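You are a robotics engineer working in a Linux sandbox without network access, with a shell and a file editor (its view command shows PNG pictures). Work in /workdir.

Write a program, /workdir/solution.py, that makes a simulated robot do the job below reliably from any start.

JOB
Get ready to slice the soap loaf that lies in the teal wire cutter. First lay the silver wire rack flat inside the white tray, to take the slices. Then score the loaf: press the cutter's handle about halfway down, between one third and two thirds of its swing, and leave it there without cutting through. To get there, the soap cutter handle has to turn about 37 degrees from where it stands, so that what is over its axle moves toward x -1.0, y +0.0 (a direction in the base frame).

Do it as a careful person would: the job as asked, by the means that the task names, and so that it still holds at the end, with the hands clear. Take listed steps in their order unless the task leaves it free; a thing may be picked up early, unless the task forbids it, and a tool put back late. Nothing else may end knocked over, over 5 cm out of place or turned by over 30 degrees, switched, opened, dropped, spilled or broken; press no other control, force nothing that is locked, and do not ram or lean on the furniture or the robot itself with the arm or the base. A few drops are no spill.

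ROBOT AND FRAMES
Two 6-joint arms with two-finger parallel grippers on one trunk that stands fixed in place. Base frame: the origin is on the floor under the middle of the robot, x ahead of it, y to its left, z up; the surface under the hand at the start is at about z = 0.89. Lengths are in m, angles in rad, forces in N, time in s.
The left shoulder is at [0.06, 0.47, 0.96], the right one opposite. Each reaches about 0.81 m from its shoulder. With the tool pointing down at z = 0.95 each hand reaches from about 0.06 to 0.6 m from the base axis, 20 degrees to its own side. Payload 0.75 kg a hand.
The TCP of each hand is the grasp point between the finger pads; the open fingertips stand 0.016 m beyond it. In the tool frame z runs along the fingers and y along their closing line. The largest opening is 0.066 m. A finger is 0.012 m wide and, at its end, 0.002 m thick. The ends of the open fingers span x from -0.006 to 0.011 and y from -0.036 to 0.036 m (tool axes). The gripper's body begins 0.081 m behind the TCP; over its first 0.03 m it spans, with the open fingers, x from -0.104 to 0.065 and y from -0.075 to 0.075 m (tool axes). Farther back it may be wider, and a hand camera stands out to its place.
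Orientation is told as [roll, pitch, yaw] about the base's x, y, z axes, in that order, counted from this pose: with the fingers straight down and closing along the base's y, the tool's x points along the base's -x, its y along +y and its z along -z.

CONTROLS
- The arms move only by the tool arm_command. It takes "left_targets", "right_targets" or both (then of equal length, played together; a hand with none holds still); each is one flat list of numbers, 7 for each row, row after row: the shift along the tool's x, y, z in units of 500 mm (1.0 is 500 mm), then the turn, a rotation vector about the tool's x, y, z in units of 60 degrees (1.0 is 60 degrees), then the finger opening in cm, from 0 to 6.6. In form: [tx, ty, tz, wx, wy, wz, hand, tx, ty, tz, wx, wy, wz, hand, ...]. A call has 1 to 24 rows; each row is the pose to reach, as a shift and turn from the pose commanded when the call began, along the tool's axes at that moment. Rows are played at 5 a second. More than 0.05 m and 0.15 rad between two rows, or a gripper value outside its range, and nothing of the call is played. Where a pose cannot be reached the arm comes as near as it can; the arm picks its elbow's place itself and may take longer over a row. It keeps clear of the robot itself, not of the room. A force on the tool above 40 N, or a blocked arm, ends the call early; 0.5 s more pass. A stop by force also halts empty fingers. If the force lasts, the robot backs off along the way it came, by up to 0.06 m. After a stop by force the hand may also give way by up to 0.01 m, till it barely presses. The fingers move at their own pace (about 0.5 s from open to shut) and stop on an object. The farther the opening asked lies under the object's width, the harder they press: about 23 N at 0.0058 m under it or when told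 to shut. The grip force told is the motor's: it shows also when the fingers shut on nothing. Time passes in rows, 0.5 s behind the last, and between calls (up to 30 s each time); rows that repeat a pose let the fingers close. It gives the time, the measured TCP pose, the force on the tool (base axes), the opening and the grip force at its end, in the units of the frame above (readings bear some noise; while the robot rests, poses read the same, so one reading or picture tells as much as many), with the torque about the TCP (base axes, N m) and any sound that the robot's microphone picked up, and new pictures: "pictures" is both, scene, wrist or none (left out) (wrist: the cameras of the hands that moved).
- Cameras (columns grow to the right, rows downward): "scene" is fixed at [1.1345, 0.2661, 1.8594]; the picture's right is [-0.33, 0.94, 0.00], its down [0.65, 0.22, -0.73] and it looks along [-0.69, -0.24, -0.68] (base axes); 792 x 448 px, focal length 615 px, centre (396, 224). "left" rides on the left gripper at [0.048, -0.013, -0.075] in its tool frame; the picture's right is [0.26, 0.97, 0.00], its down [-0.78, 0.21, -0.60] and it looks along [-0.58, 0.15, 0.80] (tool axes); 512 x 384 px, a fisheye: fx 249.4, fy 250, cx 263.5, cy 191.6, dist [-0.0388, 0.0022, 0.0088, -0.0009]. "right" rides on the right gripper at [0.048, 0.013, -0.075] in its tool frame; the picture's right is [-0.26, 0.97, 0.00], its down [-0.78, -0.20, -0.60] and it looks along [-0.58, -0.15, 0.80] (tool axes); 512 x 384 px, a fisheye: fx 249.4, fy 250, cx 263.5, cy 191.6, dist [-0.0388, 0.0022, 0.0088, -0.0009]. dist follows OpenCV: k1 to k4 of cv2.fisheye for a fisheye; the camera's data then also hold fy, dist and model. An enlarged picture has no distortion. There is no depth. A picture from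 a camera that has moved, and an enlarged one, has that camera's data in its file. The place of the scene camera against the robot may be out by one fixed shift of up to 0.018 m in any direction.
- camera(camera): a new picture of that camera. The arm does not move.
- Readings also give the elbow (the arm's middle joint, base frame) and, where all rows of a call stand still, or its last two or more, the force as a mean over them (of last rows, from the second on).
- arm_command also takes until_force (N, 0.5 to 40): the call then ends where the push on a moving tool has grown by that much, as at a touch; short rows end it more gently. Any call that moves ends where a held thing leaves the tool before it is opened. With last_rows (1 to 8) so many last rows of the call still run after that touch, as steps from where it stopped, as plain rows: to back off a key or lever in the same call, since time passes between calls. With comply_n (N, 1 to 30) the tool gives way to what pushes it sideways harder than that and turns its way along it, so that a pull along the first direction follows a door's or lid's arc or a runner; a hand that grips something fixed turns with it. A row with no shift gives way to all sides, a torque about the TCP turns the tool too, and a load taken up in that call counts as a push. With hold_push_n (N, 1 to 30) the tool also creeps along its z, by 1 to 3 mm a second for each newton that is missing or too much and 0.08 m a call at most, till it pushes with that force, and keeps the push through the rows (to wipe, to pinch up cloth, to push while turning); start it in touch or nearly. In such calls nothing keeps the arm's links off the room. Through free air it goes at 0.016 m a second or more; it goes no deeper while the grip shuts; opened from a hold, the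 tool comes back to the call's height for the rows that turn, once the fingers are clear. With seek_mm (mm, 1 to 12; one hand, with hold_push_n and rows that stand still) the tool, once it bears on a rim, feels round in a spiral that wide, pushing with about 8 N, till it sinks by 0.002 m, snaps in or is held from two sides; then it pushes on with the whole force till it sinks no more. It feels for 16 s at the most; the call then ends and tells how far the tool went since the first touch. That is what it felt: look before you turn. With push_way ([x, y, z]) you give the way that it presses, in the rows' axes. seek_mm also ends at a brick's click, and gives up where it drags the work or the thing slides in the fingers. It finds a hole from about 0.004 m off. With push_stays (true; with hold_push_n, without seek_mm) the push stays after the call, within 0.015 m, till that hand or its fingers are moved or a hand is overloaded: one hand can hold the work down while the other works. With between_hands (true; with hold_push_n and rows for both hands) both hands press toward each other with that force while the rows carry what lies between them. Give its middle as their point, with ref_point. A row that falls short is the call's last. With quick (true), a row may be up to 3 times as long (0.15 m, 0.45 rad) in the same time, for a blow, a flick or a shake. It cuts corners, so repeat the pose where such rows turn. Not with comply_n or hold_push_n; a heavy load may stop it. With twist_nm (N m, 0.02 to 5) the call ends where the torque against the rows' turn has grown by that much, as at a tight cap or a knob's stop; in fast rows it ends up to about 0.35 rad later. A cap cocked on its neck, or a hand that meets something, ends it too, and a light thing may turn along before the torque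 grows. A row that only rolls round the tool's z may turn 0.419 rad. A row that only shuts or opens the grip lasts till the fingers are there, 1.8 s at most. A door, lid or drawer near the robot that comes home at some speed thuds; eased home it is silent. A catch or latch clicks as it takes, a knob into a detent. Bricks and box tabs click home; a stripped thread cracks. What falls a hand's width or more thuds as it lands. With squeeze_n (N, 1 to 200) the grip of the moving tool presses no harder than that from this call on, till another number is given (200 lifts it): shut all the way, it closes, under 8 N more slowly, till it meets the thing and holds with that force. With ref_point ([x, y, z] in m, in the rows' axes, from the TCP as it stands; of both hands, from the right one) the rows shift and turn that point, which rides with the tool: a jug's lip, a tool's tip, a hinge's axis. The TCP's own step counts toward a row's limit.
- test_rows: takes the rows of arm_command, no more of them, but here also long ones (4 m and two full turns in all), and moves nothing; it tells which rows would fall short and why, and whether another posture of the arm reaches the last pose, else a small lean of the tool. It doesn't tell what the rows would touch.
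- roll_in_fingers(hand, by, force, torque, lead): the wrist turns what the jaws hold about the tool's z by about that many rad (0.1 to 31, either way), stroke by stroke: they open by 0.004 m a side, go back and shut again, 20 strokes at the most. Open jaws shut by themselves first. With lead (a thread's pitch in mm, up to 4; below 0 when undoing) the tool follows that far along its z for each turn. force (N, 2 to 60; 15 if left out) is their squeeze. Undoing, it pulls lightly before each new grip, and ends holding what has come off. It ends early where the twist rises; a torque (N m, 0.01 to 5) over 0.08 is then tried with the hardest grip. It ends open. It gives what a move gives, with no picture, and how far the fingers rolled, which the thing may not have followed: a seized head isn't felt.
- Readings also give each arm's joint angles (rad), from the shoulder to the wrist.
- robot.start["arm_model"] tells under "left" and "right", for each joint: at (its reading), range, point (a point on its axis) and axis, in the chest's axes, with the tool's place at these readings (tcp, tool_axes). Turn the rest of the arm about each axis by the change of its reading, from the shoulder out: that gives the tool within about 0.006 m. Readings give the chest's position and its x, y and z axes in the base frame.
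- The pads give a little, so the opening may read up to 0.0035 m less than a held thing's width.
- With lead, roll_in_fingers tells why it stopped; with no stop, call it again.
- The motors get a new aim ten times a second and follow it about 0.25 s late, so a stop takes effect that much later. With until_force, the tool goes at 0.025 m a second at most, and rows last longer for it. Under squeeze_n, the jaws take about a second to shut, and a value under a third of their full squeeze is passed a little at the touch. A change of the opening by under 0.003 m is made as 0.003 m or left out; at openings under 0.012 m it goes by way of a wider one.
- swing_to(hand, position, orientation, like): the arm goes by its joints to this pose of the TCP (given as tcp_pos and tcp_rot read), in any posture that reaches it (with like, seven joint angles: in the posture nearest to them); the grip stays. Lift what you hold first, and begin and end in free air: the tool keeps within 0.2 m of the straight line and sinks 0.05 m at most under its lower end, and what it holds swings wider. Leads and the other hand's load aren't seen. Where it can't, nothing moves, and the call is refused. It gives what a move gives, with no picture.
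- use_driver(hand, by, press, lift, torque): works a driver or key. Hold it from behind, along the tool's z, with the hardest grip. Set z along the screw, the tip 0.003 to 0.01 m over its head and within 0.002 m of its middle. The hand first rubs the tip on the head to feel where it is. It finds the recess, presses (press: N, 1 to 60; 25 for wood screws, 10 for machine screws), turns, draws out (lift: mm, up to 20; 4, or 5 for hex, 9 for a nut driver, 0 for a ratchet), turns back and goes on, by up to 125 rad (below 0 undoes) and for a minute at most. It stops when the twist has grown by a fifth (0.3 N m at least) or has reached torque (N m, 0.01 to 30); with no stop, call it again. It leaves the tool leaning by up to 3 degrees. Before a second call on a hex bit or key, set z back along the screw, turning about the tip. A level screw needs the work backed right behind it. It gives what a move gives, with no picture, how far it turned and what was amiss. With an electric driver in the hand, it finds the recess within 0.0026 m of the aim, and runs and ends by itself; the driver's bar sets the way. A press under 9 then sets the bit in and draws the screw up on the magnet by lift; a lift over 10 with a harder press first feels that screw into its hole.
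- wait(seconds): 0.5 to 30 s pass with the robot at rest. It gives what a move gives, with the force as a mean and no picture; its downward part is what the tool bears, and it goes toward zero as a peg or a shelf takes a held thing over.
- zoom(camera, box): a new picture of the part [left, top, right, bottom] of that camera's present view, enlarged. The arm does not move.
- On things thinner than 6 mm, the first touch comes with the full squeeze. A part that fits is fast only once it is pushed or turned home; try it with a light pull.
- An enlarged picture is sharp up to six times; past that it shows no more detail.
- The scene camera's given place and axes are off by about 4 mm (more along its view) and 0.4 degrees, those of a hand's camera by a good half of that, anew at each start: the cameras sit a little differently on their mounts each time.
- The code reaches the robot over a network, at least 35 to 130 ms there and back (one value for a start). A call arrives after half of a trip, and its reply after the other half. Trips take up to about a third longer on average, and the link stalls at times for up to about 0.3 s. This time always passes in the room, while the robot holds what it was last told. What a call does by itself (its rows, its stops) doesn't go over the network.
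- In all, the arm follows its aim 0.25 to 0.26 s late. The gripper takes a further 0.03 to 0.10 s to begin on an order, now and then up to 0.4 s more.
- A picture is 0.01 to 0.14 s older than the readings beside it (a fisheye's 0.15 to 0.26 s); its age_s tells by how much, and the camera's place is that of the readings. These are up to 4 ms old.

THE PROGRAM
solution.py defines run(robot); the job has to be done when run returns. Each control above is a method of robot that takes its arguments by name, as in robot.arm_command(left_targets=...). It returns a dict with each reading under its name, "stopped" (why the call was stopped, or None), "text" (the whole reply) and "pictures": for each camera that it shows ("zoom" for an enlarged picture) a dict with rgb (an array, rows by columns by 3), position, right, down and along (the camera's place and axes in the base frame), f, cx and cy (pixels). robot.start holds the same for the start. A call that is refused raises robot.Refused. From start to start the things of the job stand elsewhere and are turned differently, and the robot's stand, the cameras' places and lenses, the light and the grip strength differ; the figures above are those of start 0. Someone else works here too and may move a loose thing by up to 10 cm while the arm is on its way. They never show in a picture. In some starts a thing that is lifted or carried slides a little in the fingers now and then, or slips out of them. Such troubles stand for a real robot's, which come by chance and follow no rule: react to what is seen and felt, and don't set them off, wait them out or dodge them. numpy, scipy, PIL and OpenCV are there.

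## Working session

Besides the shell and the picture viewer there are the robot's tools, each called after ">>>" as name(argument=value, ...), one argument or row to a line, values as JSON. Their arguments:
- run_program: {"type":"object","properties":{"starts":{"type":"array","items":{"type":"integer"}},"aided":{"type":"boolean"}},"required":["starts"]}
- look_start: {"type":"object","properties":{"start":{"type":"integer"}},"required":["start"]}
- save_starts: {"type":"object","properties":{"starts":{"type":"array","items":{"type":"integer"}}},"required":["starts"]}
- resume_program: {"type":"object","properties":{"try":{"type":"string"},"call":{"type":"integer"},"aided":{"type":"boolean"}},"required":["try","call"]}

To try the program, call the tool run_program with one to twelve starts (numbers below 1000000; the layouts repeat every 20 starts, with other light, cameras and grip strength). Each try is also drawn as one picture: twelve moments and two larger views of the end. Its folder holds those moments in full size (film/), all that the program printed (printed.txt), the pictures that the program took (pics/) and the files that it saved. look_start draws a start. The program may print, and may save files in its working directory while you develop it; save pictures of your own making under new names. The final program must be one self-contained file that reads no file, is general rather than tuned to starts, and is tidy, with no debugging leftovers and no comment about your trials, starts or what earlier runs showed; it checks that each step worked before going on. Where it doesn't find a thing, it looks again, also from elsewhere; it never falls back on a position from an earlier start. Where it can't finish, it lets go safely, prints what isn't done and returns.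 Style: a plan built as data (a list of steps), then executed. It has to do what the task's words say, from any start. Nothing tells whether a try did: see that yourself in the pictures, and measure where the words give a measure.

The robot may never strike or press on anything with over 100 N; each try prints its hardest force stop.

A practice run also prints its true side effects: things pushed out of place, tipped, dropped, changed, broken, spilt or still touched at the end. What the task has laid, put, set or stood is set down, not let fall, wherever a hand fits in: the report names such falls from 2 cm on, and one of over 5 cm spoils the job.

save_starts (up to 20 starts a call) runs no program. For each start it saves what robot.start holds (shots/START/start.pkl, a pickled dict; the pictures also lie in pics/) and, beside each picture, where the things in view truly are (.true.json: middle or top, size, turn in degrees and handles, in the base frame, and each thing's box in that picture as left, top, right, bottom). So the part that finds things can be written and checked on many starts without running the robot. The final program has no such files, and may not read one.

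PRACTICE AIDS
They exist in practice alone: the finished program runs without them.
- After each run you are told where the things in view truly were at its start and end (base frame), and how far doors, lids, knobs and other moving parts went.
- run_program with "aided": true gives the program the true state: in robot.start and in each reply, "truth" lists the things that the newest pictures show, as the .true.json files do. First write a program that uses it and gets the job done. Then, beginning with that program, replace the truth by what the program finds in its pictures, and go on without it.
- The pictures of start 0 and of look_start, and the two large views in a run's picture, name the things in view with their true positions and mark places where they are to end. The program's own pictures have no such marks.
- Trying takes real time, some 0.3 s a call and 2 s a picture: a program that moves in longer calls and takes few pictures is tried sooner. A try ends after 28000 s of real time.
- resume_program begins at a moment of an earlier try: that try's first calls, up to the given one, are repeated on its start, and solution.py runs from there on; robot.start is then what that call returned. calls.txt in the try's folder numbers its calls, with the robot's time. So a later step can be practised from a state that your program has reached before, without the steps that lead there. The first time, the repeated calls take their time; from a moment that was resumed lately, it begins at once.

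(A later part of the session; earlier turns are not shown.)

```bash
cd /workdir && cat p3_rack.py
```

```text
# ---------------------------------------------------------------- holds

RACK_Z = TABLE_Z + RACK_HEIGHT
TRAY_Z = TABLE_Z + TRAY_HEIGHT
ANY_TURN = np.radians(np.arange(0, 180, 2))
RACK_BORDER = np.r_[grid(RACK_HALF_LENGTH * np.linspace(-1, 1, 11), [-RACK_HALF_WIDTH, RACK_HALF_WIDTH], [0]),
                    grid([-RACK_HALF_LENGTH, RACK_HALF_LENGTH], [-0.02, 0.02], [0])]
CARRY_LIFT = 0.035
LEAST_WIRE_WIDTH = 0.001


def turns_near(yaw, degrees):
    return yaw + np.radians(np.arange(-degrees, degrees + 1, 2))


def beyond_rim(tray, points):
    """How far each point lies outside the tray's rim; below zero inside it."""
    return (np.abs(tray.inverse()(points)[..., :2]) - TRAY_HALF).max(-1)


class Pinch:
    """A hold on one long wire, leaning from this side of the rack.

    By its middle wire the rack hangs level and can be lifted; by its frame it can only be slid.
    """

    BITE = 0.0075

    def __init__(self, lifts, side, along, lean):
        self.lifts, self.side, self.along, self.lean = lifts, side, along, lean
        self.point = np.array([along, 0 if lifts else side * RACK_HALF_WIDTH, 0])
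        self.opening = 0.013 if lifts else 0.02
        self.depth = self.BITE + lifts * WIRE_SPACING * np.sin(lean)  # how far the fingertips pass the first wire they meet

    def axes(self, rack, pitch, flip):
        """The tool's axes when it also leans along the wires by pitch."""
        inward = np.array([0, -self.side, 0])
        z = np.cos(pitch) * (np.sin(self.lean) * inward - np.cos(self.lean) * UP) + [np.sin(pitch), 0, 0]
        y = flip * (np.cos(self.lean) * inward + np.sin(self.lean) * UP)
        return rack.R @ np.column_stack([np.cross(y, z), y, z])

    def seat(self, rack, R, back=0.0):
        """The tool with these axes when it is so far short of having the wire between its fingertips."""
        return Pose(rack(self.point) - R @ [0.004, 0, 0.016 - self.BITE + back], R)

    def swung(self, held, rotvec):
        """The rack's place in the tool, turned about the pinched point (in the rack's axes)."""
        return held @ Pose(self.point - turn(rotvec) @ self.point, turn(rotvec))

    def squared(self, held):
        """The rack's place in the tool once the squeeze has rolled it square to the fingers."""
        return self.swung(held, [np.arctan(held.R[1, 2] / held.R[1, 1]), 0, 0])


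def plan_pinch(arm, rack, goal, pinches, tray, cutter):
    """The most upright of these pinches that takes the rack to its goal, with the tool's axes; or None."""
    options = []
    for pinch in pinches:
        on_rim = abs(beyond_rim(tray, rack(pinch.point))) < 0.015
        for pitch in np.radians(np.arange(-39, 40, 3)):
            cost = pitch ** 2 + 2 * pinch.lean ** 2 + 4 * abs(pinch.along) + on_rim
            options += [(cost, pinch, pitch, flip) for flip in (-1, 1)]
    end = Pose.flat(*goal.p + CARRY_LIFT * UP, rack.yaw + wrap_half(goal.yaw - rack.yaw))
    best, least = None, np.inf
    for cost, pinch, pitch, flip in sorted(options, key=lambda o: o[0]):
        if cost > least:
            break
        seat = pinch.seat(rack, pinch.axes(rack, pitch, flip))
        if angle_between(seat.R, arm.aim.R) > 2 or angle_between(seat.R, arm.park.R) > 2.3:
            continue
        if not (arm.reaches(seat, 0.582) and arm.reaches(seat.shifted(-0.03 * seat.R[:, 2]), 0.592)):
            continue
        last = end @ pinch.squared(seat.inverse() @ rack).inverse()
        later = [seat.nudged(seat.to(last) / 2), last]
        headroom = rack.inverse()(seat(BODY_CORNERS))[:, 2].min()
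        room = min(cutter.distance(pose(BODY_CORNERS)) for pose in [seat, *later])
        cost += 10 * max(0, 0.025 - headroom) + 10 * max(0, 0.04 - room) + 0.02 * abs(arm.wrist_angles(seat)[2])
        if cost < least and headroom > 0.008 and room > 0.01 and all(arm.reaches(pose, 0.61) for pose in later):
            best, least = (pinch, seat.R), cost
            DEBUG["plan"] = (pinch.lifts, pinch.side, pinch.along, round(np.degrees(pitch)), round(np.degrees(pinch.lean)), flip, round(headroom, 3), round(room, 3))
    return best


def nearer_place(arm, rack, tray, cutter):
    """Where to slide the rack so that it can be lifted: nearer to the arm, clear of the tray and the cutter."""
    def room(pose):
        return np.array([beyond_rim(tray, pose(RACK_BORDER)).min() - 0.01, cutter.distance(pose(RACK_BORDER))])

    needed = np.minimum(room(rack) - 0.001, 0.02)
    best, least = rack, np.inf
    for shift in grid(0.01 * np.arange(-24, 1), 0.02 * np.arange(-3, 3), [0]):
        for swing in wrap_half(tray.yaw - rack.yaw) * np.array([0, 0.5, 1]):
            path = [Pose(rack.p + share * shift, turn(share * swing * UP) @ rack.R) for share in (0.25, 0.5, 0.75, 1)]
            reach = np.linalg.norm((path[-1].p - arm.shoulder)[:2])
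            cost = max(reach, 0.56) + 0.2 * np.abs(shift).sum() + 0.02 * abs(swing)
            if cost < least and all((room(pose) >= needed).all() for pose in path):
                best, least = path[-1], cost
    return best


def bar_hold(cutter, along):
    """The left tool's pose on the handle's bar: from above and behind, with its camera looking along the bar."""
    rise, slant = np.radians([50, 25])
    z = np.array([np.sin(rise) * np.cos(slant), -np.sin(slant), -np.cos(rise) * np.cos(slant)])
    y = np.array([np.cos(rise), 0, np.sin(rise)])
    return Pose(cutter.handle(BAR + [0, along, 0]), cutter.pose.R @ np.column_stack([np.cross(y, z), y, z]))


# ---------------------------------------------------------------- the job

WORK_AREA = np.array([0.52, -0.25, 0.0])
CUTTER_AREA = np.array([0.6, 0.15, AXLE_Z])
LOOKOUTS = np.array([[0.1, 0.15, 0], [0.0, 0.2, 0], [0.05, 0.29, 0]])  # ahead of and inward from the parked hand


class Job:
    """What the robot knows of the things, and the steps that it can take.

    The tray and the cutter are kept as the scene camera has them, the rack as the right arm has it.
    """

    def __init__(self, robot):
        self.robot = robot
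        self.left, self.right = Arm(robot, "left"), Arm(robot, "right")
        self.overview = self.cutter = self.tray = self.rack = None
        self.offset = np.zeros(3)  # from the scene camera's frame to the right arm's
        self.pinch = self.axes = self.target = self.held = None
        self.along = self.handle_seen = None

    # ------------------------------------------------------------ looking

    def scene(self):
        self.overview = View(self.robot.camera(camera="scene")["pictures"]["scene"])

    def close_up(self, middle, radius):
        """An enlarged scene picture of the level disc round middle."""
        ring = middle + radius * np.array([[np.cos(a), np.sin(a), 0] for a in np.arange(0, 6.28, 0.4)])
        pixels, size = self.overview.project(ring), self.overview.rgb.shape[1::-1]
        low = np.clip(pixels.min(0), 0, np.subtract(size, 60))
        high = np.clip(pixels.max(0), low + 60, size)
        return View(self.robot.zoom(camera="scene", box=[int(v) for v in (*low, *high)])["pictures"]["zoom"])

    def find(self, name, search, arm, middle):
        """Search the scene picture, then enlarged parts of it, then this hand's pictures from several places."""
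        found = search(self.overview)
        for shift in ([0, 0, 0], [0.12, -0.12, 0], [0.12, 0.12, 0]):
            found = found or search(self.close_up(middle + shift, 0.3))
        if found:
            return found
        try:
            for lookout in LOOKOUTS:
                arm.go(arm.park.shifted(lookout * [1, -np.sign(arm.shoulder[1]), 1]), grip=MAX_OPEN)
                view, _ = arm.look()
                view.pose = view.pose.shifted(-self.offset)
                found = search(view)
                if found:
                    return found
        finally:
            arm.withdraw(arm.park)
        raise Trouble(f"the {name} is not to be seen")

    def find_cutter(self):
        def search(view):
            guesses = [Cutter(Pose.flat(*CUTTER_AREA, yaw), angle)
                       for yaw in np.radians(np.arange(-30, 31, 10)) for angle in SWING * np.array([1, 0.85, 0.7, 0.55, 0.4])]
            shifts = grid(0.02 * np.arange(-10, 11), 0.02 * np.arange(-18, 19), [0])
            return search_cutter(view, guesses, shifts, FROM_AFAR if view.fisheye else STANDING)

        self.scene()
        self.cutter = self.find("cutter", search, self.left, CUTTER_AREA)
        note("cutter", show(self.cutter.pose), round(np.degrees(self.cutter.angle), 1), DEBUG["cutter"])

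    def survey(self):
        """Find the cutter, the tray and the rack."""
        self.find_cutter()
        tray_area, rack_area = WORK_AREA + [-0.06, 0, TRAY_Z], WORK_AREA + [0.04, 0, RACK_Z]

        def tray_in(view):
            return search_tray(view, tray_area, 0.36, ANY_TURN, FREE if view.fisheye else LEVEL)

        def rack_in(view):
            heights, slack = (0.012 * np.arange(-1, 3), FREE) if view.fisheye else ([0], TILTED)
            return search_rack(view, rack_area, 0.36, ANY_TURN, heights, slack)

        tray = self.find("tray", tray_in, self.right, tray_area)
        tray = Pose.flat(*tray.p[:2], TRAY_Z, tray.yaw)
        close = self.close_up(tray.p, 0.24)
        self.tray = search_tray(close, tray.p, 0.03, turns_near(tray.yaw, 4)) or tray
        note("tray", show(tray), show(self.tray), DEBUG["tray"])
        rack = (self.pinch and search_rack(close, self.rack_goal().p - self.offset, 0.13, ANY_TURN, [0], TILTED)
                or self.find("rack", rack_in, self.right, rack_area))
        self.rack = rack.shifted(self.offset)
        note("rack in scene", show(rack), DEBUG["rack"], "beyond rim", self.over_rim().max().round(3))

    def follow_tray(self):
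        """Look whether the tray is still where it was."""
        tray = search_tray(self.close_up(self.tray.p, 0.32), self.tray.p, 0.13, ANY_TURN)
        note("tray now", tray and show(tray), DEBUG["tray"])
        if tray and (np.linalg.norm(tray.p - self.tray.p) > 0.012 or abs(wrap_half(tray.yaw - self.tray.yaw)) > 0.07):
            self.tray = tray

    def see_rack(self, wide=False):
        """Find the rack with the right hand's camera. Gives the tool's pose in that picture."""
        view, tool = self.right.look()
        nearby = [self.rack.shifted(self.rack.R @ by) for by in grid([0], 0.005 * np.arange(-4, 5), [-0.006, 0, 0.006])]
        heights = 0.009 * np.arange(-3, 4)
        rack = ((not wide and fit_rack(view, nearby, FREE))
                or search_rack(view, self.rack.p, 0.05, turns_near(self.rack.yaw, 10), heights, FREE)
                or search_rack(view, self.rack.p, 0.16, ANY_TURN, heights[1::2], FREE))
        if rack is None:
            raise Trouble("the hand's camera does not see the rack")
        self.rack = rack
        note("rack", show(self.rack), DEBUG["rack"])
        return tool

    # ------------------------------------------------------------ the rack

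    def over_rim(self):
        return beyond_rim(self.tray.shifted(self.offset), self.rack(RACK_BORDER))

    def rack_crosses_rim(self):
        return self.over_rim().min() < 0 < self.over_rim().max()

    def rack_lies_in_tray(self):
        return self.over_rim().max() < -0.008 and self.rack.tilt < np.radians(7)

    def rack_goal(self):
        return Pose.flat(*self.tray.p[:2], RACK_Z + TRAY_FLOOR, self.tray.yaw).shifted(self.offset)

    def above_tray(self, z, R):
        """A place where the right hand can turn freely."""
        return Pose([*self.rack_goal().p[:2], z], R)

    def choose_pinch(self):
        """Plan to lift the rack into the tray or, where it lies too far out for that, to slide it nearer."""
        tray = self.tray.shifted(self.offset)
        cutter = Cutter(self.cutter.pose.shifted(self.offset), self.cutter.angle)
        nearer = nearer_place(self.right, self.rack, tray, cutter)
        for lifts, target, most_lean in [(True, self.rack_goal(), 15), (False, nearer, 54), (True, self.rack_goal(), 33)]:
            pinches = [Pinch(lifts, side, along, lean) for side in (-1, 1)
                       for along in ([0] if lifts else [-0.055, -0.03, 0, 0.03, 0.055])
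                       for lean in np.radians(np.arange(0, most_lean + 1, 3))]
            worthwhile = lifts or np.linalg.norm(target.p - self.rack.p) > 0.035
            found = worthwhile and plan_pinch(self.right, self.rack, target, pinches, tray, cutter)
            if found:
                self.target, (self.pinch, self.axes) = target, found
                note("plan", DEBUG["plan"], show(self.target))
                return
        raise Trouble("the rack is out of reach")

    def reach_over_rack(self):
        arm = self.right
        for k in range(4):
            self.choose_pinch()
            over = arm.drawn_in(self.pinch.seat(self.rack, self.axes, 0.04).shifted((0.04 if k else 0.07) * UP), 0.586)
            way = arm.aim.to(over)
            if k > 1 and np.linalg.norm(way[:3]) < 0.03 and np.linalg.norm(way[3:]) < 0.25:
                return
            detour = [self.above_tray(1.08, over.R)] if k == 0 or np.linalg.norm(way[3:]) > 0.8 else []
            if k == 0:
                detour.insert(0, self.above_tray(1.16, arm.aim.R))
            arm.go(*detour, over, grip=MAX_OPEN)
            self.see_rack(wide=k == 0)
        self.choose_pinch()

    def enter_rack(self):
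        """Steer the open fingers round the wire by the hand's camera."""
        arm, pinch, planned = self.right, self.pinch, self.rack
        hover = pinch.depth + 0.007
        arm.go(pinch.seat(self.rack, self.axes, hover + 0.012), grip=pinch.opening, step=0.015)
        for _ in range(18):
            tool = self.see_rack()
            if np.linalg.norm(self.rack.p - planned.p) > 0.03 or angle_between(self.rack.R, planned.R) > 0.17:
                raise Trouble("the rack has moved")
            x, y, z = tool.inverse()(pinch.seat(self.rack, tool.R).p)
            note("   miss", (1000 * np.array([x, y, z])).round(1), "lean", np.degrees(np.arcsin(tool.R.T @ self.rack.R[:, 2])).round())
            in_gap = abs(y) < pinch.opening / 2 - 0.001
            lined_up = abs(y) < pinch.opening / 5 and abs(x) < 0.005 and z < hover + 0.007
            if in_gap and abs(z) < 0.0025 and abs(x) < 0.007:
                return
            if in_gap or z > pinch.depth + 0.003:
                advance = z if lined_up or z < pinch.BITE else max(z - hover, 0)
                arm.shift(tool.R @ [x, y, advance], step=0.006, hold=2)
            else:
                arm.shift((0.012 + max(-arm.sag, 0)) * UP, step=0.012, hold=2)
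        raise Trouble("the fingers do not get round the wire")

    def pinch_rack(self):
        arm = self.right
        arm.set_grip(0)
        self.held = arm.pose.inverse() @ self.rack
        self.check_hold()
        note("pinched", arm.width, arm.reading["right_finger_force"], show(self.held), (1000 * self.held(self.pinch.point)).round(1))

    def check_hold(self):
        """Feel whether the wire is between the fingers, and look how the rack sits in them."""
        arm, pinch = self.right, self.pinch
        if not LEAST_WIRE_WIDTH < arm.width < 0.005:
            raise Trouble("the wire is not between the fingers")
        view, tool = arm.look()
        seen = fit_rack(view, [tool @ pinch.swung(self.held, [0, tip, 0]) for tip in 0.1 * np.arange(-3, 4)], FREE)
        note("   hold", seen and show(seen), DEBUG["rack"])
        if seen:
            held = tool.inverse() @ seen
            slid = held(pinch.point) - self.held(pinch.point)
            note("   slid", (slid * 1000).round(1), np.degrees(self.held.to(held)[3:]).round(1), arm.width)
            if abs(held(pinch.point)[1]) < 0.004:
                self.held = held.shifted(-(slid @ held.R[:, 0]) * held.R[:, 0])  # bare wires do not show a shift along them
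        self.rack = arm.pose @ self.held

    def match_frames(self):
        """The pinched rack, seen by both cameras, tells how the scene camera sits against the arm."""
        self.follow_tray()
        if self.over_rim().min() > 0:
            expected = Pose.flat(*(self.rack.p - self.offset)[:2], RACK_Z, self.rack.yaw)
            seen = search_rack(self.close_up(expected.p, 0.18), expected.p, 0.04, turns_near(expected.yaw, 8), [0], LEVEL)
            self.offset = self.rack.p - (seen or expected).p
            note("offset", self.offset.round(4), seen and show(seen), DEBUG["rack"])

    def bring_rack(self, place):
        """Move the held rack to this place in short legs, making up for the arm's sag on each."""
        arm = self.right
        start, goal = arm.aim, place @ self.held.inverse()
        way = start.to(goal)
        legs = 1 + int(np.linalg.norm(way[:2]) / 0.03)
        for leg in range(1, legs + 4):
            at = start.nudged(way * min(leg / legs, 1))
            arm.go(Pose([*at.p[:2], goal.p[2] + np.clip(arm.sag, 0, 0.035)], at.R), step=0.014, hold=1)
            if leg >= legs and arm.pose.p[2] > goal.p[2] - 0.005:
                break
        self.rack = arm.pose @ self.held

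    def move_rack(self):
        if self.pinch.lifts:
            self.carry_rack()
        else:
            self.slide_rack()

    def slide_rack(self):
        """Draw the rack over the table to its nearer place, while the hand comes upright."""
        start, squared = self.rack, self.pinch.squared(self.held)
        swing = wrap_half(self.target.yaw - start.yaw)
        roll = (self.held.inverse() @ squared).R
        for share in (0.25, 0.5, 0.75, 1):
            self.held = self.pinch.swung(self.held, Rotation.from_matrix(roll).as_rotvec() / 4)
            shift = share * (self.target.p - start.p) * [1, 1, 0] + 0.003 * UP
            self.bring_rack(Pose(start.p + shift, turn(share * swing * UP) @ start.R))

    def carry_rack(self):
        """Lift the rack and carry it level, low over the rim, to the tray's middle."""
        start, self.held = self.rack, self.pinch.squared(self.held)
        level = turn(start.yaw * UP) if self.rack_crosses_rim() else start.R
        place = Pose([*start.p[:2], RACK_Z + self.offset[2] + CARRY_LIFT], level)
        for _ in range(16):
            self.bring_rack(place)
            self.check_hold()
            if angle_between(self.rack.R, place.R) > 0.1:
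                self.bring_rack(place)
                self.check_hold()
            if angle_between(self.rack.R, place.R) > 0.17:
                raise Trouble("the rack does not hang level")
            if self.held(self.pinch.point)[2] > 0.0135 and not self.rack_crosses_rim():
                raise Trouble("the wire is sliding out of the fingers")
            if np.linalg.norm((self.rack_goal().p - place.p)[:2]) < 0.001:
                self.follow_tray()
            way, swing = (self.rack_goal().p - place.p) * [1, 1, 0], wrap_half(self.tray.yaw - place.yaw)
            if np.linalg.norm(way) < 0.001 and abs(swing) < 0.01:
                return
            moved = place.shifted(np.clip(way, -0.075, 0.075))
            place = Pose(moved.p, turn(np.clip(swing, -0.45, 0.45) * UP) @ moved.R)
            if self.cutter.distance(place(RACK_BORDER) - self.offset) < 0.02 and np.linalg.norm(way) > 0.001:
                place = moved
        raise Trouble("the rack does not get over the tray")

    def lower_rack(self):
        """Go down till the rack stands: it is at the floor's height, or the hand is held up."""
        arm = self.right
        self.rack = arm.pose @ self.held
        floor = RACK_Z + self.offset[2] + TRAY_FLOOR * (self.over_rim().max() < 0)
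        for _ in range(7):
            height = (arm.pose @ self.held).p[2] - floor
            note("height", round(height, 4))
            if height < 0.001 or arm.sag < -0.013 or arm.width < LEAST_WIRE_WIDTH:
                break
            if arm.play(arm.route([arm.aim.shifted(-max(height + arm.sag, 0.005) * UP)], 0.007, 1)):
                break
        arm.play([Pose(arm.pose.p, arm.aim.R)] * 2)

    def leave_rack(self):
        """Set down what the right hand holds, open it and take it out of the way."""
        arm = self.right
        if self.held is not None and arm.width > LEAST_WIRE_WIDTH:
            self.lower_rack()
        self.held = None
        if arm.grip == 0:
            arm.set_grip(0.01)
            if arm.width < 0.005:  # fingers that are wedged between two wires come free when shut
                arm.set_grip(0)
        if np.linalg.norm(arm.aim.p - arm.park.p) < 0.05:
            return
        out = Pose(arm.pose.p - 0.05 * arm.aim.R[:, 2] + 0.01 * UP, arm.aim.R)
        arm.withdraw(out, step=0.012)
        arm.withdraw(out.shifted(0.05 * UP), self.above_tray(1.08, out.R), self.above_tray(1.16, arm.park.R), arm.park)

    # ------------------------------------------------------------ the handle

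    def handle_is_halfway(self):
        return 0.39 < self.cutter.angle / SWING < 0.62

    def bar_miss(self, back):
        """From the left tool to its place this far short of the bar, by the hand's camera."""
        view, tool = self.left.look()
        guesses = [self.handle_seen.tilted(by) for by in grid(*3 * [[0, -0.08, 0.08]])]
        across = 0.008 * np.arange(-5, 6)
        seen = search_cutter(view, guesses, grid(across, [-0.02, 0, 0.02], across), FROM_HAND, least=0.4)
        if seen is None and back > 0:  # right at the bar little else shows, and the look before holds
            raise Trouble("the hand's camera does not see the handle")
        self.handle_seen = seen or self.handle_seen
        way = bar_hold(self.handle_seen, self.along).p - back * tool.R[:, 2] - tool.p
        note("bar", seen and bar_hold(seen, self.along).p.round(4), DEBUG["cutter"], "miss", (1000 * tool.R.T @ way).round(1))
        return way

    def reach_handle(self):
        arm = self.left
        reached = [along for along in (0.06, 0.09, 0.12) if arm.reaches(bar_hold(self.cutter, along), 0.58)]
        self.along, self.handle_seen = min(reached, default=0.13), self.cutter
        hold = bar_hold(self.cutter, self.along)
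        if not arm.reaches(hold, 0.6):
            raise Trouble("the handle is out of reach")
        arm.go(hold.shifted(-0.11 * hold.R[:, 2]), grip=MAX_OPEN)
        way = self.bar_miss(0.05)
        for _ in range(4):
            arm.shift(way, step=0.015)
            way = self.bar_miss(0.05)
            if abs(way @ hold.R[:, 1]) < 0.005 and np.linalg.norm(way) < 0.025:
                arm.shift(way + 0.05 * hold.R[:, 2], step=0.012, grip=0.05)
                return
        raise Trouble("the fingers do not line up with the handle")

    def grip_handle(self):
        arm = self.left
        way = self.bar_miss(0)
        way[1] = 0
        if np.linalg.norm(way) > 0.03:
            raise Trouble("the handle is not between the fingers")
        arm.shift(way, step=0.008, hold=2)
        arm.set_grip(0)
        if not 0.008 < arm.width < 0.025:
            raise Trouble("the fingers have not caught the handle")

    def press_handle(self):
        """Lead the bar along its arc till the hand's own travel shows half of the swing."""
        arm, cutter = self.left, self.cutter
        origin = arm.pose.p - cutter.handle(BAR)

        def angle_at(pose):
            x, _, z = cutter.pose.inverse()(pose.p - origin)
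            return np.arctan2(z, -x) - np.arctan2(BAR[2], -BAR[0])

        for _ in range(5):
            left_over = angle_at(arm.pose) - SWING / 2
            note("angle", np.degrees(angle_at(arm.pose)).round(1), arm.width)
            if arm.width < 0.006:
                raise Trouble("the handle has slipped from the fingers")
            if abs(left_over) < np.radians(3.5):
                return
            way = left_over + 0.035 * np.sign(left_over)  # the hand trails its aim
            angles = angle_at(arm.aim) - np.linspace(0, way, 2 + int(abs(way) / 0.035))[1:]
            arc = [Pose(origin + Cutter(cutter.pose, angle).handle(BAR), arm.aim.R) for angle in angles]
            arm.play(arm.route(arc, 0.02, 2))
        raise Trouble("the handle does not come down")

    def leave_handle(self):
        """Open the left hand without a jerk on the handle and take it out of the way."""
        arm = self.left
        if np.linalg.norm(arm.aim.p - arm.park.p) < 0.05:
            return
        slack = Pose(arm.pose.p + 0.004 * UP, arm.aim.R)
        arm.withdraw(slack, step=0.008)
        arm.set_grip(0.056)
        out = slack.shifted(-0.09 * slack.R[:, 2] + 0.012 * UP)
        arm.withdraw(out, step=0.012)
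        arm.withdraw(arm.park)
```

```bash
cd /workdir && cat p1_vision.py
```

```text
"""Lay the wire rack in the tray, then press the soap cutter's handle halfway down."""
from collections import namedtuple

import cv2
import numpy as np
from scipy.ndimage import gaussian_filter1d, map_coordinates, maximum_filter
from scipy.spatial.transform import Rotation

UP = np.array([0.0, 0.0, 1.0])
TABLE_Z = 0.89
DEBUG = {}


# ---------------------------------------------------------------- geometry

def unit(v):
    v = np.asarray(v, float)
    return v / np.linalg.norm(v, axis=-1, keepdims=True)


def turn(rotvec):
    return Rotation.from_rotvec(rotvec).as_matrix()


def grid(x, y, z):
    return np.stack(np.meshgrid(x, y, z), -1).reshape(-1, 3)


def angle_between(A, B):
    return np.arccos(np.clip((np.sum(A * B) - 1) / 2, -1, 1))


def wrap_half(angle):
    """The smallest turn that equals angle for a thing with half-turn symmetry."""
    return (angle + np.pi / 2) % np.pi - np.pi / 2


class Pose:
    """A rigid placement: position p and axes R (as columns)."""

    def __init__(self, p, R):
        self.p, self.R = np.array(p, float), np.array(R, float)

    @staticmethod
    def flat(x, y, z, yaw):
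        return Pose([x, y, z], turn(yaw * UP))

    @property
    def yaw(self):
        return np.arctan2(self.R[1, 0], self.R[0, 0])

    @property
    def tilt(self):
        return np.arccos(np.clip(self.R[2, 2], -1, 1))

    def __call__(self, points):
        return np.asarray(points) @ self.R.T + self.p

    def __matmul__(self, other):
        return Pose(self(other.p), self.R @ other.R)

    def inverse(self):
        return Pose(-self.R.T @ self.p, self.R.T)

    def shifted(self, by):
        return Pose(self.p + by, self.R)

    def nudged(self, six):
        return Pose(self.p + six[:3], turn(six[3:]) @ self.R)

    def to(self, other):
        """The shift and the rotation vector that lead from here to other."""
        return np.r_[other.p - self.p, Rotation.from_matrix(other.R @ self.R.T).as_rotvec()]


# ---------------------------------------------------------------- pictures

class View:
    """A picture with its camera, and the pixels in which the room can be seen."""

    def __init__(self, picture):
        self.data = picture
        self.rgb = np.ascontiguousarray(picture["rgb"], np.uint8)
        axes = np.column_stack([picture[k] for k in ("right", "down", "along")])
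        self.pose = Pose(picture["position"], Rotation.from_matrix(axes).as_matrix())
        self.f = picture["f"]
        self.fisheye = picture.get("model") == "fisheye"
        self.clear = np.zeros(self.rgb.shape[:2], np.uint8)
        self.clear[2:-2, 2:-2] = 1
        if self.fisheye:
            v, u = np.indices(self.clear.shape)
            self.clear[np.hypot(u - picture["cx"], v - picture["cy"]) > self.f] = 0

    def project(self, points):
        x, y, z = np.moveaxis((np.asarray(points) - self.pose.p) @ self.pose.R, -1, 0)
        if self.fisheye:
            r = np.hypot(x, y) + 1e-12
            t = np.arctan2(r, z)
            scale = t * np.polyval([*self.data["dist"][::-1], 1], np.minimum(t, 1.6) ** 2) / r
        else:
            scale = 1 / np.maximum(z, 1e-6)
        return np.stack([self.data["cx"] + self.f * x * scale,
                         self.data["cy"] + self.data.get("fy", self.f) * y * scale], -1)

    def rays(self, pixels):
        xy = (pixels - [self.data["cx"], self.data["cy"]]) / [self.f, self.data.get("fy", self.f)]
        ahead = np.ones(len(xy))
        if self.fisheye:
            t = r = np.linalg.norm(xy, axis=1) + 1e-9
            for _ in range(5):
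                t = r / np.polyval([*self.data["dist"][::-1], 1], t ** 2)
            ahead = r / np.tan(t)
        return unit(np.column_stack([xy, ahead])) @ self.pose.R.T

    def metres_per_pixel(self, points):
        return np.linalg.norm(np.asarray(points) - self.pose.p, axis=-1) / self.f

    def hide(self, corners, margin):
        """Mark the convex body with these corners as something that blocks the view."""
        corners = np.asarray(corners)
        share = np.linspace(0, 1, 7)[:, None, None, None]
        pixels = self.project((share * corners[:, None] + (1 - share) * corners).reshape(-1, 3))
        hull = cv2.convexHull(np.clip(pixels, -4000, 4000).astype(np.int32))
        cv2.fillConvexPoly(self.clear, hull, 0)
        cv2.polylines(self.clear, [hull], True, 0, 2 * margin)

    def thin_marks(self, at):
        """How much each pixel looks like a wire, bright or dark, at the distance of this point."""
        size = 2 * int(np.clip(0.004 / self.metres_per_pixel(at), 3, 12)) + 1
        grey = cv2.cvtColor(self.rgb, cv2.COLOR_RGB2GRAY)
        contrast = np.abs(cv2.GaussianBlur(grey.astype(np.float32), (0, 0), 0.5) - cv2.medianBlur(grey, size))
        return contrast ** 2 / (contrast ** 2 + 14.0 ** 2)

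    def brightness(self):
        """The logarithm of the weakest colour: high on white things only."""
        return np.log(cv2.GaussianBlur(self.rgb.min(2).astype(np.float32), (0, 0), 0.8) + 10)

    def teal(self):
        """1 on teal pixels, once the light's colour cast is taken out."""
        image = cv2.GaussianBlur(self.rgb.astype(np.float32), (0, 0), 0.6)
        greys = image[(image.min(2) > np.maximum(25, 0.7 * image.max(2))) & (image.max(2) < 245)]
        cast = np.median(greys / greys[:, 1:2], axis=0) if len(greys) else 1
        r, g, b = np.moveaxis(image / cast, -1, 0)
        hue = (g - r > 0.13 * g + 4) & (b - r > 0.45 * (g - r)) & (b - r < 1.45 * (g - r))
        return (hue & (g > (50 if self.fisheye else 95))).astype(np.float32)


def edge_marks(image, half):
    slope = np.hypot(*np.gradient(image))
    return slope ** 2 / (slope ** 2 + half ** 2)


def sample(image, pixels):
    return map_coordinates(image, [pixels[..., 1], pixels[..., 0]], output=np.float32, order=1)


def seen_from_above(view, images, middle, reach, cell):
    """Redraw images of this view onto the level square round middle (columns along x, rows along y)."""
    steps = np.arange(-int(reach / cell), int(reach / cell) + 1) * cell
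    x, y = np.meshgrid(steps, steps)
    pixels = view.project(np.stack([x, y, 0 * x], -1) + middle).astype(np.float32)
    return [cv2.remap(image.astype(np.float32), pixels, None, cv2.INTER_LINEAR) for image in images]


def search_level(images, score, middle, within, cell, yaws, count):
    """The best places and turns of a pattern; score rates every cell of the turned top views."""
    n = len(images[0])
    steps = (np.arange(n) - n // 2) * cell
    inside = np.hypot(*np.meshgrid(steps, steps)) <= within
    found = []
    for yaw in yaws:
        warp = cv2.getRotationMatrix2D((n // 2, n // 2), np.degrees(yaw), 1)
        rating = score(*[cv2.warpAffine(image, warp, (n, n)) for image in images])
        rating[~inside] = -1e9
        rows, columns = np.nonzero(inside & (rating == maximum_filter(rating, 7)))
        for k in np.argsort(-rating[rows, columns])[:count]:
            place = middle + turn(yaw * UP) @ [steps[columns[k]], steps[rows[k]], 0]
            found.append((rating[rows[k], columns[k]], Pose.flat(*place, yaw)))
    return found


def distinct(found, count):
    """The best few of these rated poses that are not the same find twice."""
    kept = []
    for _, pose in sorted(found, key=lambda f: -f[0]):
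        if all(np.linalg.norm(pose.p - k.p) > 0.009 or abs(wrap_half(pose.yaw - k.yaw)) > 0.09 for k in kept):
            kept.append(pose)
            if len(kept) == count:
                break
    return kept


def lines_at(image, offsets, cell, length, axis):
    """For each cell, the sum of image along lines of this length at these offsets along axis."""
    n = int(length / cell) | 1
    sums = cv2.boxFilter(image, -1, (n, 1) if axis == 0 else (1, n), normalize=False,
                         borderType=cv2.BORDER_CONSTANT)
    return cell * sum(np.roll(sums, -round(o / cell), axis) for o in offsets)


def smooth(image, sigma, axis):
    n = int(6 * sigma) | 1
    return cv2.GaussianBlur(image, (1, n) if axis == 0 else (n, 1), sigma, sigmaY=sigma)


class Outline:
    """A thing's straight lines, cut into short pieces that are looked for one by one."""

    def __init__(self, lines, piece):
        self.points, self.radius, self.line = [], [], []
        for k, (a, b, radius) in enumerate(lines):
            a, b = np.array(a, float), np.array(b, float)
            n = round(np.linalg.norm(b - a) / piece)
            for i in range(n):
                self.points.append(a + np.outer((i + np.linspace(0.04, 0.96, 13)) / n, b - a))
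                self.radius.append(radius)
                self.line.append(k)
        self.points, self.radius, self.line = map(np.array, (self.points, self.radius, self.line))

    def look(self, view, marks, pose, within):
        """Per piece: its pixel as found, its normal, its blur in pixels, its strength, and whether it is in view."""
        points = pose(self.points)
        pixels = view.project(points)
        along = pixels[:, -1] - pixels[:, 0]
        normal = unit(along[:, ::-1] * [1, -1] + 1e-9)
        size = view.metres_per_pixel(points[:, 6])
        blur = np.maximum(0.9, self.radius / size)
        across = 0.5 * blur[:, None] * np.arange(-28, 29)
        grid = pixels[:, None] + across[:, :, None, None] * normal[:, None, None]
        clear = sample(view.clear, grid)
        profile = (sample(marks, grid) * clear).mean(-1)
        ridge = gaussian_filter1d(profile, 2, mode="nearest") - gaussian_filter1d(profile, 6, mode="nearest")
        liked = ridge * np.exp(-0.5 * (across * size[:, None] / within) ** 2)
        rows, best = np.arange(len(ridge)), np.clip(liked.argmax(1), 1, 55)
        a, b, c = ridge[rows, best - 1], ridge[rows, best], ridge[rows, best + 1]
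        fine = np.clip(0.5 * (a - c) / np.minimum(a - 2 * b + c, -1e-6), -1, 1)
        found = pixels[:, 6] + (across[rows, best] + 0.5 * blur * fine)[:, None] * normal
        seen = (clear[:, 25:32].mean((1, 2)) > 0.8) & (np.linalg.norm(along, axis=1) > 2)
        return found, normal, blur, np.clip(b / 0.08, 0, 1) * seen, seen

    def fit(self, view, marks, guess, slack):
        """Pull the pose onto the picture. Gives it, with each piece's support (0 to 1) and whether it is in view."""
        pose, middles = guess, self.points[:, 6]
        for within in (0.005, 0.004, 0.003, 0.003, 0.002, 0.002, 0.0015):
            found, normal, blur, strength, seen = self.look(view, marks, pose, within)
            width = np.maximum(blur, 0.5 * within / view.metres_per_pixel(pose(middles)))

            def misses(at):
                return ((view.project(at(middles)) - found) * normal).sum(1)

            for _ in range(3):
                miss = misses(pose)
                slope = np.column_stack([(misses(pose.nudged(d)) - miss) / 1e-5 for d in 1e-5 * np.eye(6)])
                weight = strength / (1 + (miss / width) ** 2) ** 2 / blur ** 2
                firm = np.diag(1 / np.square(slack))
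                step = np.linalg.solve(slope.T @ (weight[:, None] * slope) + firm,
                                       -slope.T @ (weight * miss) - firm @ guess.to(pose))
                pose = pose.nudged(step)
        return pose, strength * np.exp(-0.5 * (misses(pose) / blur) ** 2), seen


# ---------------------------------------------------------------- the rack

# The rack's frame: x along the wires, origin in the middle of the wires' plane.
RACK_HALF_LENGTH, RACK_HALF_WIDTH, RACK_HEIGHT = 0.125, 0.055, 0.0205
WIRE_SPACING = 0.01657
INNER_WIRES = WIRE_SPACING * np.arange(-2, 3)
SKIDS = (-0.0954, 0.081)
RACK = Outline(
    [([-RACK_HALF_LENGTH, y, 0], [RACK_HALF_LENGTH, y, 0], 0.0011) for y in INNER_WIRES]
    + [([-0.12, y, 0], [0.12, y, 0], 0.0016) for y in (-RACK_HALF_WIDTH, RACK_HALF_WIDTH)]
    + [([x, -0.05, 0], [x, 0.05, 0], 0.0016) for x in (-RACK_HALF_LENGTH, RACK_HALF_LENGTH)]
    + [([x, -0.044, -0.0195], [x, 0.044, -0.0195], 0.0014) for x in SKIDS],
    piece=0.018)
CROSSWISE = RACK.line >= 7
LOOKALIKES = [Pose.flat(along, 0, 0, end) for along in 0.007 * np.arange(-3, 4) for end in (0, np.pi)]
LEVEL = (0.02, 0.02, 0.0002, 0.001, 0.001, 0.2)
TILTED = (0.02, 0.02, 0.0005, 0.1, 0.1, 0.2)
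FREE = (0.02, 0.02, 0.02, 0.1, 0.1, 0.2)


def search_rack(view, middle, within, yaws, heights, slack):
    """The rack's pose, looked for round middle at these turns and heights, or None."""
    cell = 0.0015
    marks = view.thin_marks(middle)
    blurred = cv2.GaussianBlur(marks, (0, 0), max(0.3, 0.4 * cell / view.metres_per_pixel(middle)))

    def comb(image):
        long, short = [smooth(image, 0.002 / cell, axis) - smooth(image, 0.005 / cell, axis) for axis in (0, 1)]
        wires = [*INNER_WIRES, -RACK_HALF_WIDTH, RACK_HALF_WIDTH]
        return (lines_at(long, wires, cell, 2 * RACK_HALF_LENGTH, 0)
                + lines_at(short, [-RACK_HALF_LENGTH, RACK_HALF_LENGTH], cell, 2 * RACK_HALF_WIDTH, 1))

    found = []
    for height in heights:
        at = middle + height * UP
        tops = seen_from_above(view, [blurred * view.clear], at, within + 0.15, cell)
        found += search_level(tops, comb, at, within, cell, yaws, 3)
    return fit_rack(view, distinct(found, 10), slack, LOOKALIKES, least=20)


def fit_rack(view, guesses, slack, lookalikes=(), least=12):
    """The rack's pose near one of these guesses or their lookalikes; None if too little of it shows."""
    marks = view.thin_marks(guesses[0].p)

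    def best_of(poses):
        fits = [RACK.fit(view, marks, pose, slack) for pose in poses]
        return max(fits, key=lambda f: (f[1] - 0.25 * f[2]) @ (1 + CROSSWISE))

    pose, support, seen = best_of(guesses)
    if slack is not LEVEL:
        pose, support, seen = best_of([pose @ Pose([0, 0, 0], turn([roll, 0, 0])) for roll in 0.06 * np.arange(-3, 4)])
    if lookalikes:
        pose, support, seen = best_of([pose @ other for other in lookalikes])
    DEBUG["rack"] = (round(support.sum(), 1), int(seen.sum()), round(support[CROSSWISE].sum(), 1), int(seen[CROSSWISE].sum()))
    wires_show = support.sum() > max(least, (0.68 if view.fisheye else 0.55) * seen.sum())
    ends_show = support[CROSSWISE].sum() >= 0.35 * (seen[CROSSWISE].sum() - 3)
    return pose if wires_show and ends_show else None


# ---------------------------------------------------------------- the tray

# The tray's frame: x along its length, origin in the middle of its rim's plane.
TRAY_HALF = np.array([0.165, 0.115])
TRAY_HEIGHT, TRAY_FLOOR, TRAY_TAPER = 0.021, 0.004, 0.008


def tray_outline(camera):
    """The tray's contour from this point of its frame: on each side the rim, or the foot where that shows."""
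    lines = []
    for axis in (0, 1):
        out, along = np.eye(3)[axis], np.eye(3)[1 - axis] * (TRAY_HALF[1 - axis] - 0.02)
        for side in (-1, 1):
            edge = side * out * TRAY_HALF[axis]
            if (camera - edge) @ (side * out * TRAY_HEIGHT - UP * TRAY_TAPER) > 0:
                edge = edge - side * out * TRAY_TAPER - UP * TRAY_HEIGHT
            lines.append((edge - along, edge + along, 0.0015))
    return Outline(lines, piece=0.02)


def search_tray(view, middle, within, yaws, slack=LEVEL):
    """The tray's pose, looked for round middle at these turns, or None."""
    cell = 0.003
    bright = view.brightness()
    white = (bright > np.log(140)) * view.clear

    def rate(image, clear, whites):
        floor = np.round(2 * TRAY_HALF / cell).astype(int) - 8 | 1
        total = cv2.blur(whites, tuple(floor), borderType=cv2.BORDER_CONSTANT)
        for axis in (0, 1):
            step = np.abs(np.gradient(smooth(image, 1.5, 1 - axis), axis=axis)) * (clear > 0.99)
            edge = smooth(np.minimum(step / 0.05, 1), 1.0, axis)
            edge -= smooth(edge, 5.0, axis)
            half, length = TRAY_HALF[1 - axis], 2 * TRAY_HALF[axis]
            for side in (-1, 1):
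                total += np.sqrt(np.maximum(lines_at(edge, [side * half], cell, length, axis), 0) + 0.01)
        return total

    clear = cv2.erode(view.clear, np.ones((7, 7), np.uint8))
    tops = seen_from_above(view, [bright, clear, white], middle, within + 0.21, cell)
    marks = edge_marks(bright, 0.05)
    floor = [[x, y, 0] for x in np.linspace(-0.14, 0.14, 9) for y in np.linspace(-0.09, 0.09, 7)]
    best, most = None, 20
    for guess in distinct(search_level(tops, rate, middle, within, cell, yaws, 2), 6):
        outline = tray_outline(guess.inverse()(view.pose.p))
        pose, support, _ = outline.fit(view, marks, guess, slack)
        share = sample(white, view.project(pose(floor))).mean()
        if share > 0.5 and (np.bincount(outline.line, support) > 2).sum() >= 3 and support.sum() > most:
            best, most = pose, support.sum()
            DEBUG["tray"] = (np.bincount(outline.line, support).round(1).tolist(), round(share, 2))
    return best


# ---------------------------------------------------------------- the cutter

class Rods:
    """A frame of rods, each with its two ends, its round radius and the half sizes of its square section."""

    def __init__(self, rods):
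        self.start, self.end, self.radius, self.half = (np.array(column, float) for column in zip(*rods))
        self.points = np.concatenate([np.linspace(a, b, 1 + int(np.linalg.norm(b - a) / 0.025), endpoint=False)
                                      for a, b in zip(self.start, self.end)])

    def gaps(self, pose, eye, rays):
        """By what angle each ray from eye passes the frame's contour; below zero inside it."""
        a, e, rays = self.start - pose.inverse()(eye), self.end - self.start, rays @ pose.R
        on_a, on_e = rays @ a.T, rays @ e.T
        share = np.clip((on_a * on_e - (a * e).sum(1)) / np.maximum((e * e).sum(1) - on_e ** 2, 1e-12), 0, 1)
        depth = on_a + share * on_e
        miss = a + share[..., None] * e - depth[..., None] * rays[:, None]
        distance = np.linalg.norm(miss, axis=-1) + 1e-9
        gap = distance - self.radius - (np.abs(miss) * self.half).sum(-1) / distance
        return np.where(depth > 0.02, gap / np.maximum(depth, 0.02), 1).min(1)


# The cutter's frame: y along the axle, origin in its middle. The handle is given shut; it opens about +y.
AXLE_Z = TABLE_Z + 0.041
SWING = np.radians(74)
BAR = np.array([-0.2444, 0, 0.069])
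HOOP = [(-0.001, 0.01), *[(0.0907 * np.cos(a) - 0.092, 0.0907 * np.sin(a) + 0.099) for a in np.linspace(0, np.pi, 9)],
        (-0.183, 0.01)]
HANDLE = Rods(
    [([x, -0.171, z], [x, 0.171, z], 0, half) for x, z, half in
     [(BAR[0], BAR[2], (0.0064, 0.003, 0.0064)), (-0.188, 0, (0.0024, 0.01, 0.0122)), (0, 0, (0.013, 0.015, 0.012))]]
    + [([BAR[0], y, BAR[2]], [-0.205, y, 0.066], 0, [0.004] * 3) for y in (-0.1723, 0.1723)]
    + [([a[0], y, a[1]], [b[0], y, b[1]], 0.0122, [0] * 3) for a, b in zip(HOOP, HOOP[1:]) for y in (-0.1723, 0.1723)])
RAILS = Rods([([-0.255, y, -0.028], [0, y, -0.028], 0, (0.007, 0.007, 0.0045)) for y in (-0.181, 0.181)])
# Slack in x, y, z, the three turns and the handle's angle.
STANDING = (0.03, 0.03, 0.01, 0.006, 0.006, 0.1, 0.2)
FROM_AFAR = (0.03, 0.03, 0.03, 0.06, 0.06, 0.1, 0.2)
FROM_HAND = (0.02, 0.02, 0.02, 0.06, 0.06, 0.06, 0.005)


class Cutter:
    """The cutter's pose and the angle by which its handle stands open."""

    def __init__(self, pose, angle):
        self.pose, self.angle = pose, angle

    @property
    def handle(self):
        return self.pose @ Pose([0, 0, 0], turn([0, self.angle, 0]))

    @property
    def points(self):
        return np.r_[self.handle(HANDLE.points), self.pose(RAILS.points)]

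    def nudged(self, seven):
        return Cutter(self.pose.nudged(seven[:6]), self.angle + seven[6])

    def tilted(self, rotvec):
        """The cutter turned about the middle of its bar."""
        bar = self.handle(BAR)
        return Cutter(Pose(bar - turn(rotvec) @ bar, turn(rotvec)) @ self.pose, self.angle)

    def gaps(self, view, rays):
        return np.minimum(HANDLE.gaps(self.handle, view.pose.p, rays), RAILS.gaps(self.pose, view.pose.p, rays))

    def distance(self, points):
        """How far the nearest of these points is from the ground that the cutter covers."""
        local = self.pose.inverse()(points)[..., :2]
        return np.linalg.norm(np.maximum(np.abs(local - [-0.04, 0]) - [0.23, 0.2], 0), axis=-1).min()


def search_cutter(view, guesses, shifts, slack, least=0.25):
    """The cutter, looked for at the first guess itself and at each guess moved by each shift; or None."""
    teal = view.teal()
    coarse = 0.008 / np.linalg.norm(guesses[0].handle(BAR) - view.pose.p)
    blurred = cv2.GaussianBlur(teal, (0, 0), coarse * view.f / 2) * view.clear
    found = [(np.inf, guesses[0])]
    for guess in guesses:
        rating = sample(blurred, view.project(guess.points + shifts[:, None])).mean(1)
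        found.append((rating.max(), Cutter(guess.pose.shifted(shifts[rating.argmax()]), guess.angle)))

    contour = np.concatenate([np.argwhere((np.roll(teal, -1, axis) != teal) & (view.clear > 0)) + 0.5 * np.eye(2)[axis]
                              for axis in (0, 1)])
    if len(contour) < 300:
        return None
    rays = view.rays(contour[np.linspace(0, len(contour) - 1, 500).astype(int), ::-1])
    fine, firm = max(coarse / 5, 1.2 / view.f), np.diag(1 / np.square(slack))
    best, most = None, least
    for _, guess in sorted(found, key=lambda f: -f[0])[:8]:
        total = np.zeros(7)
        for width in np.geomspace(1.5 * coarse, fine, 14):
            gaps = guess.nudged(total).gaps(view, rays)
            slope = np.column_stack([guess.nudged(total + d).gaps(view, rays) - gaps for d in 1e-5 * np.eye(7)]) / 1e-5
            weight = (np.abs(slope).max(1) < 200) / (1 + (gaps / width) ** 2) ** 2 / (3 * fine) ** 2
            total -= np.linalg.solve(slope.T @ (weight[:, None] * slope) + firm, slope.T @ (weight * gaps) + firm @ total)
        cutter = guess.nudged(total)
        gaps = cutter.gaps(view, rays)
        support, covered = np.exp(-0.5 * (gaps / fine) ** 2).mean(), (gaps < 2 * fine).mean()
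        if support > most and covered > 0.55:
            best, most = cutter, support
            DEBUG["cutter"] = (round(support, 2), round(covered, 2))
    return best


# ---------------------------------------------------------------- the hands

MAX_OPEN = 0.066
# One finger in the tool's frame, from the plane of its tip; two convex parts.
FINGER_PARTS = 0.001 * np.array([
    [[-1, 0, 16], [9, 0, 16], [-1, 2, 16], [9, 2, 16], [20, 5, -40], [20, 25, -36], [-27, 7, -55], [-27, 26, -55]],
    [[17, 7, -37], [19, 30, -33], [27, 7, -50], [27, 40, -42], [27, 7, -72], [27, 45, -72], [-27, 7, -55], [-27, 45, -72]],
])
FINGER_EDGES = 0.001 * np.array([[[8.45, 1.8, 16], [15.75, 17.2, -20]], [[-0.8, 0.1, 16], [-19.3, 5.1, -35]]])


def finger(points, side, opening):
    return (points + [0, opening / 2, 0]) * [1, side, 1]


def true_tool(view, tool, opening):
    """Where the fingers really are for the hand's camera, which sits a little off its told place."""
    edges = Outline([(*finger(edge, side, opening), 0.0005) for side in (-1, 1) for edge in FINGER_EDGES], piece=0.009)
    marks = edge_marks(view.brightness(), 0.12)
    guesses = [tool.shifted(tool.R @ [x, y, 0]) for x in (-0.003, 0, 0.003) for y in (-0.002, 0.002)]
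    pose, support, _ = max((edges.fit(view, marks, guess, [0.003] * 3 + [0.002] * 3) for guess in guesses),
                           key=lambda f: f[1].sum())
    DEBUG["tool"] = (round(support.mean(), 2), (1000 * tool.R.T @ (pose.p - tool.p)).round(1).tolist())
    return pose if support.mean() > 0.7 else tool


def hide_fingers(view, tool, opening):
    for side in (-1, 1):
        for part in FINGER_PARTS:
            view.hide(tool(finger(part, side, opening)), 3)
```

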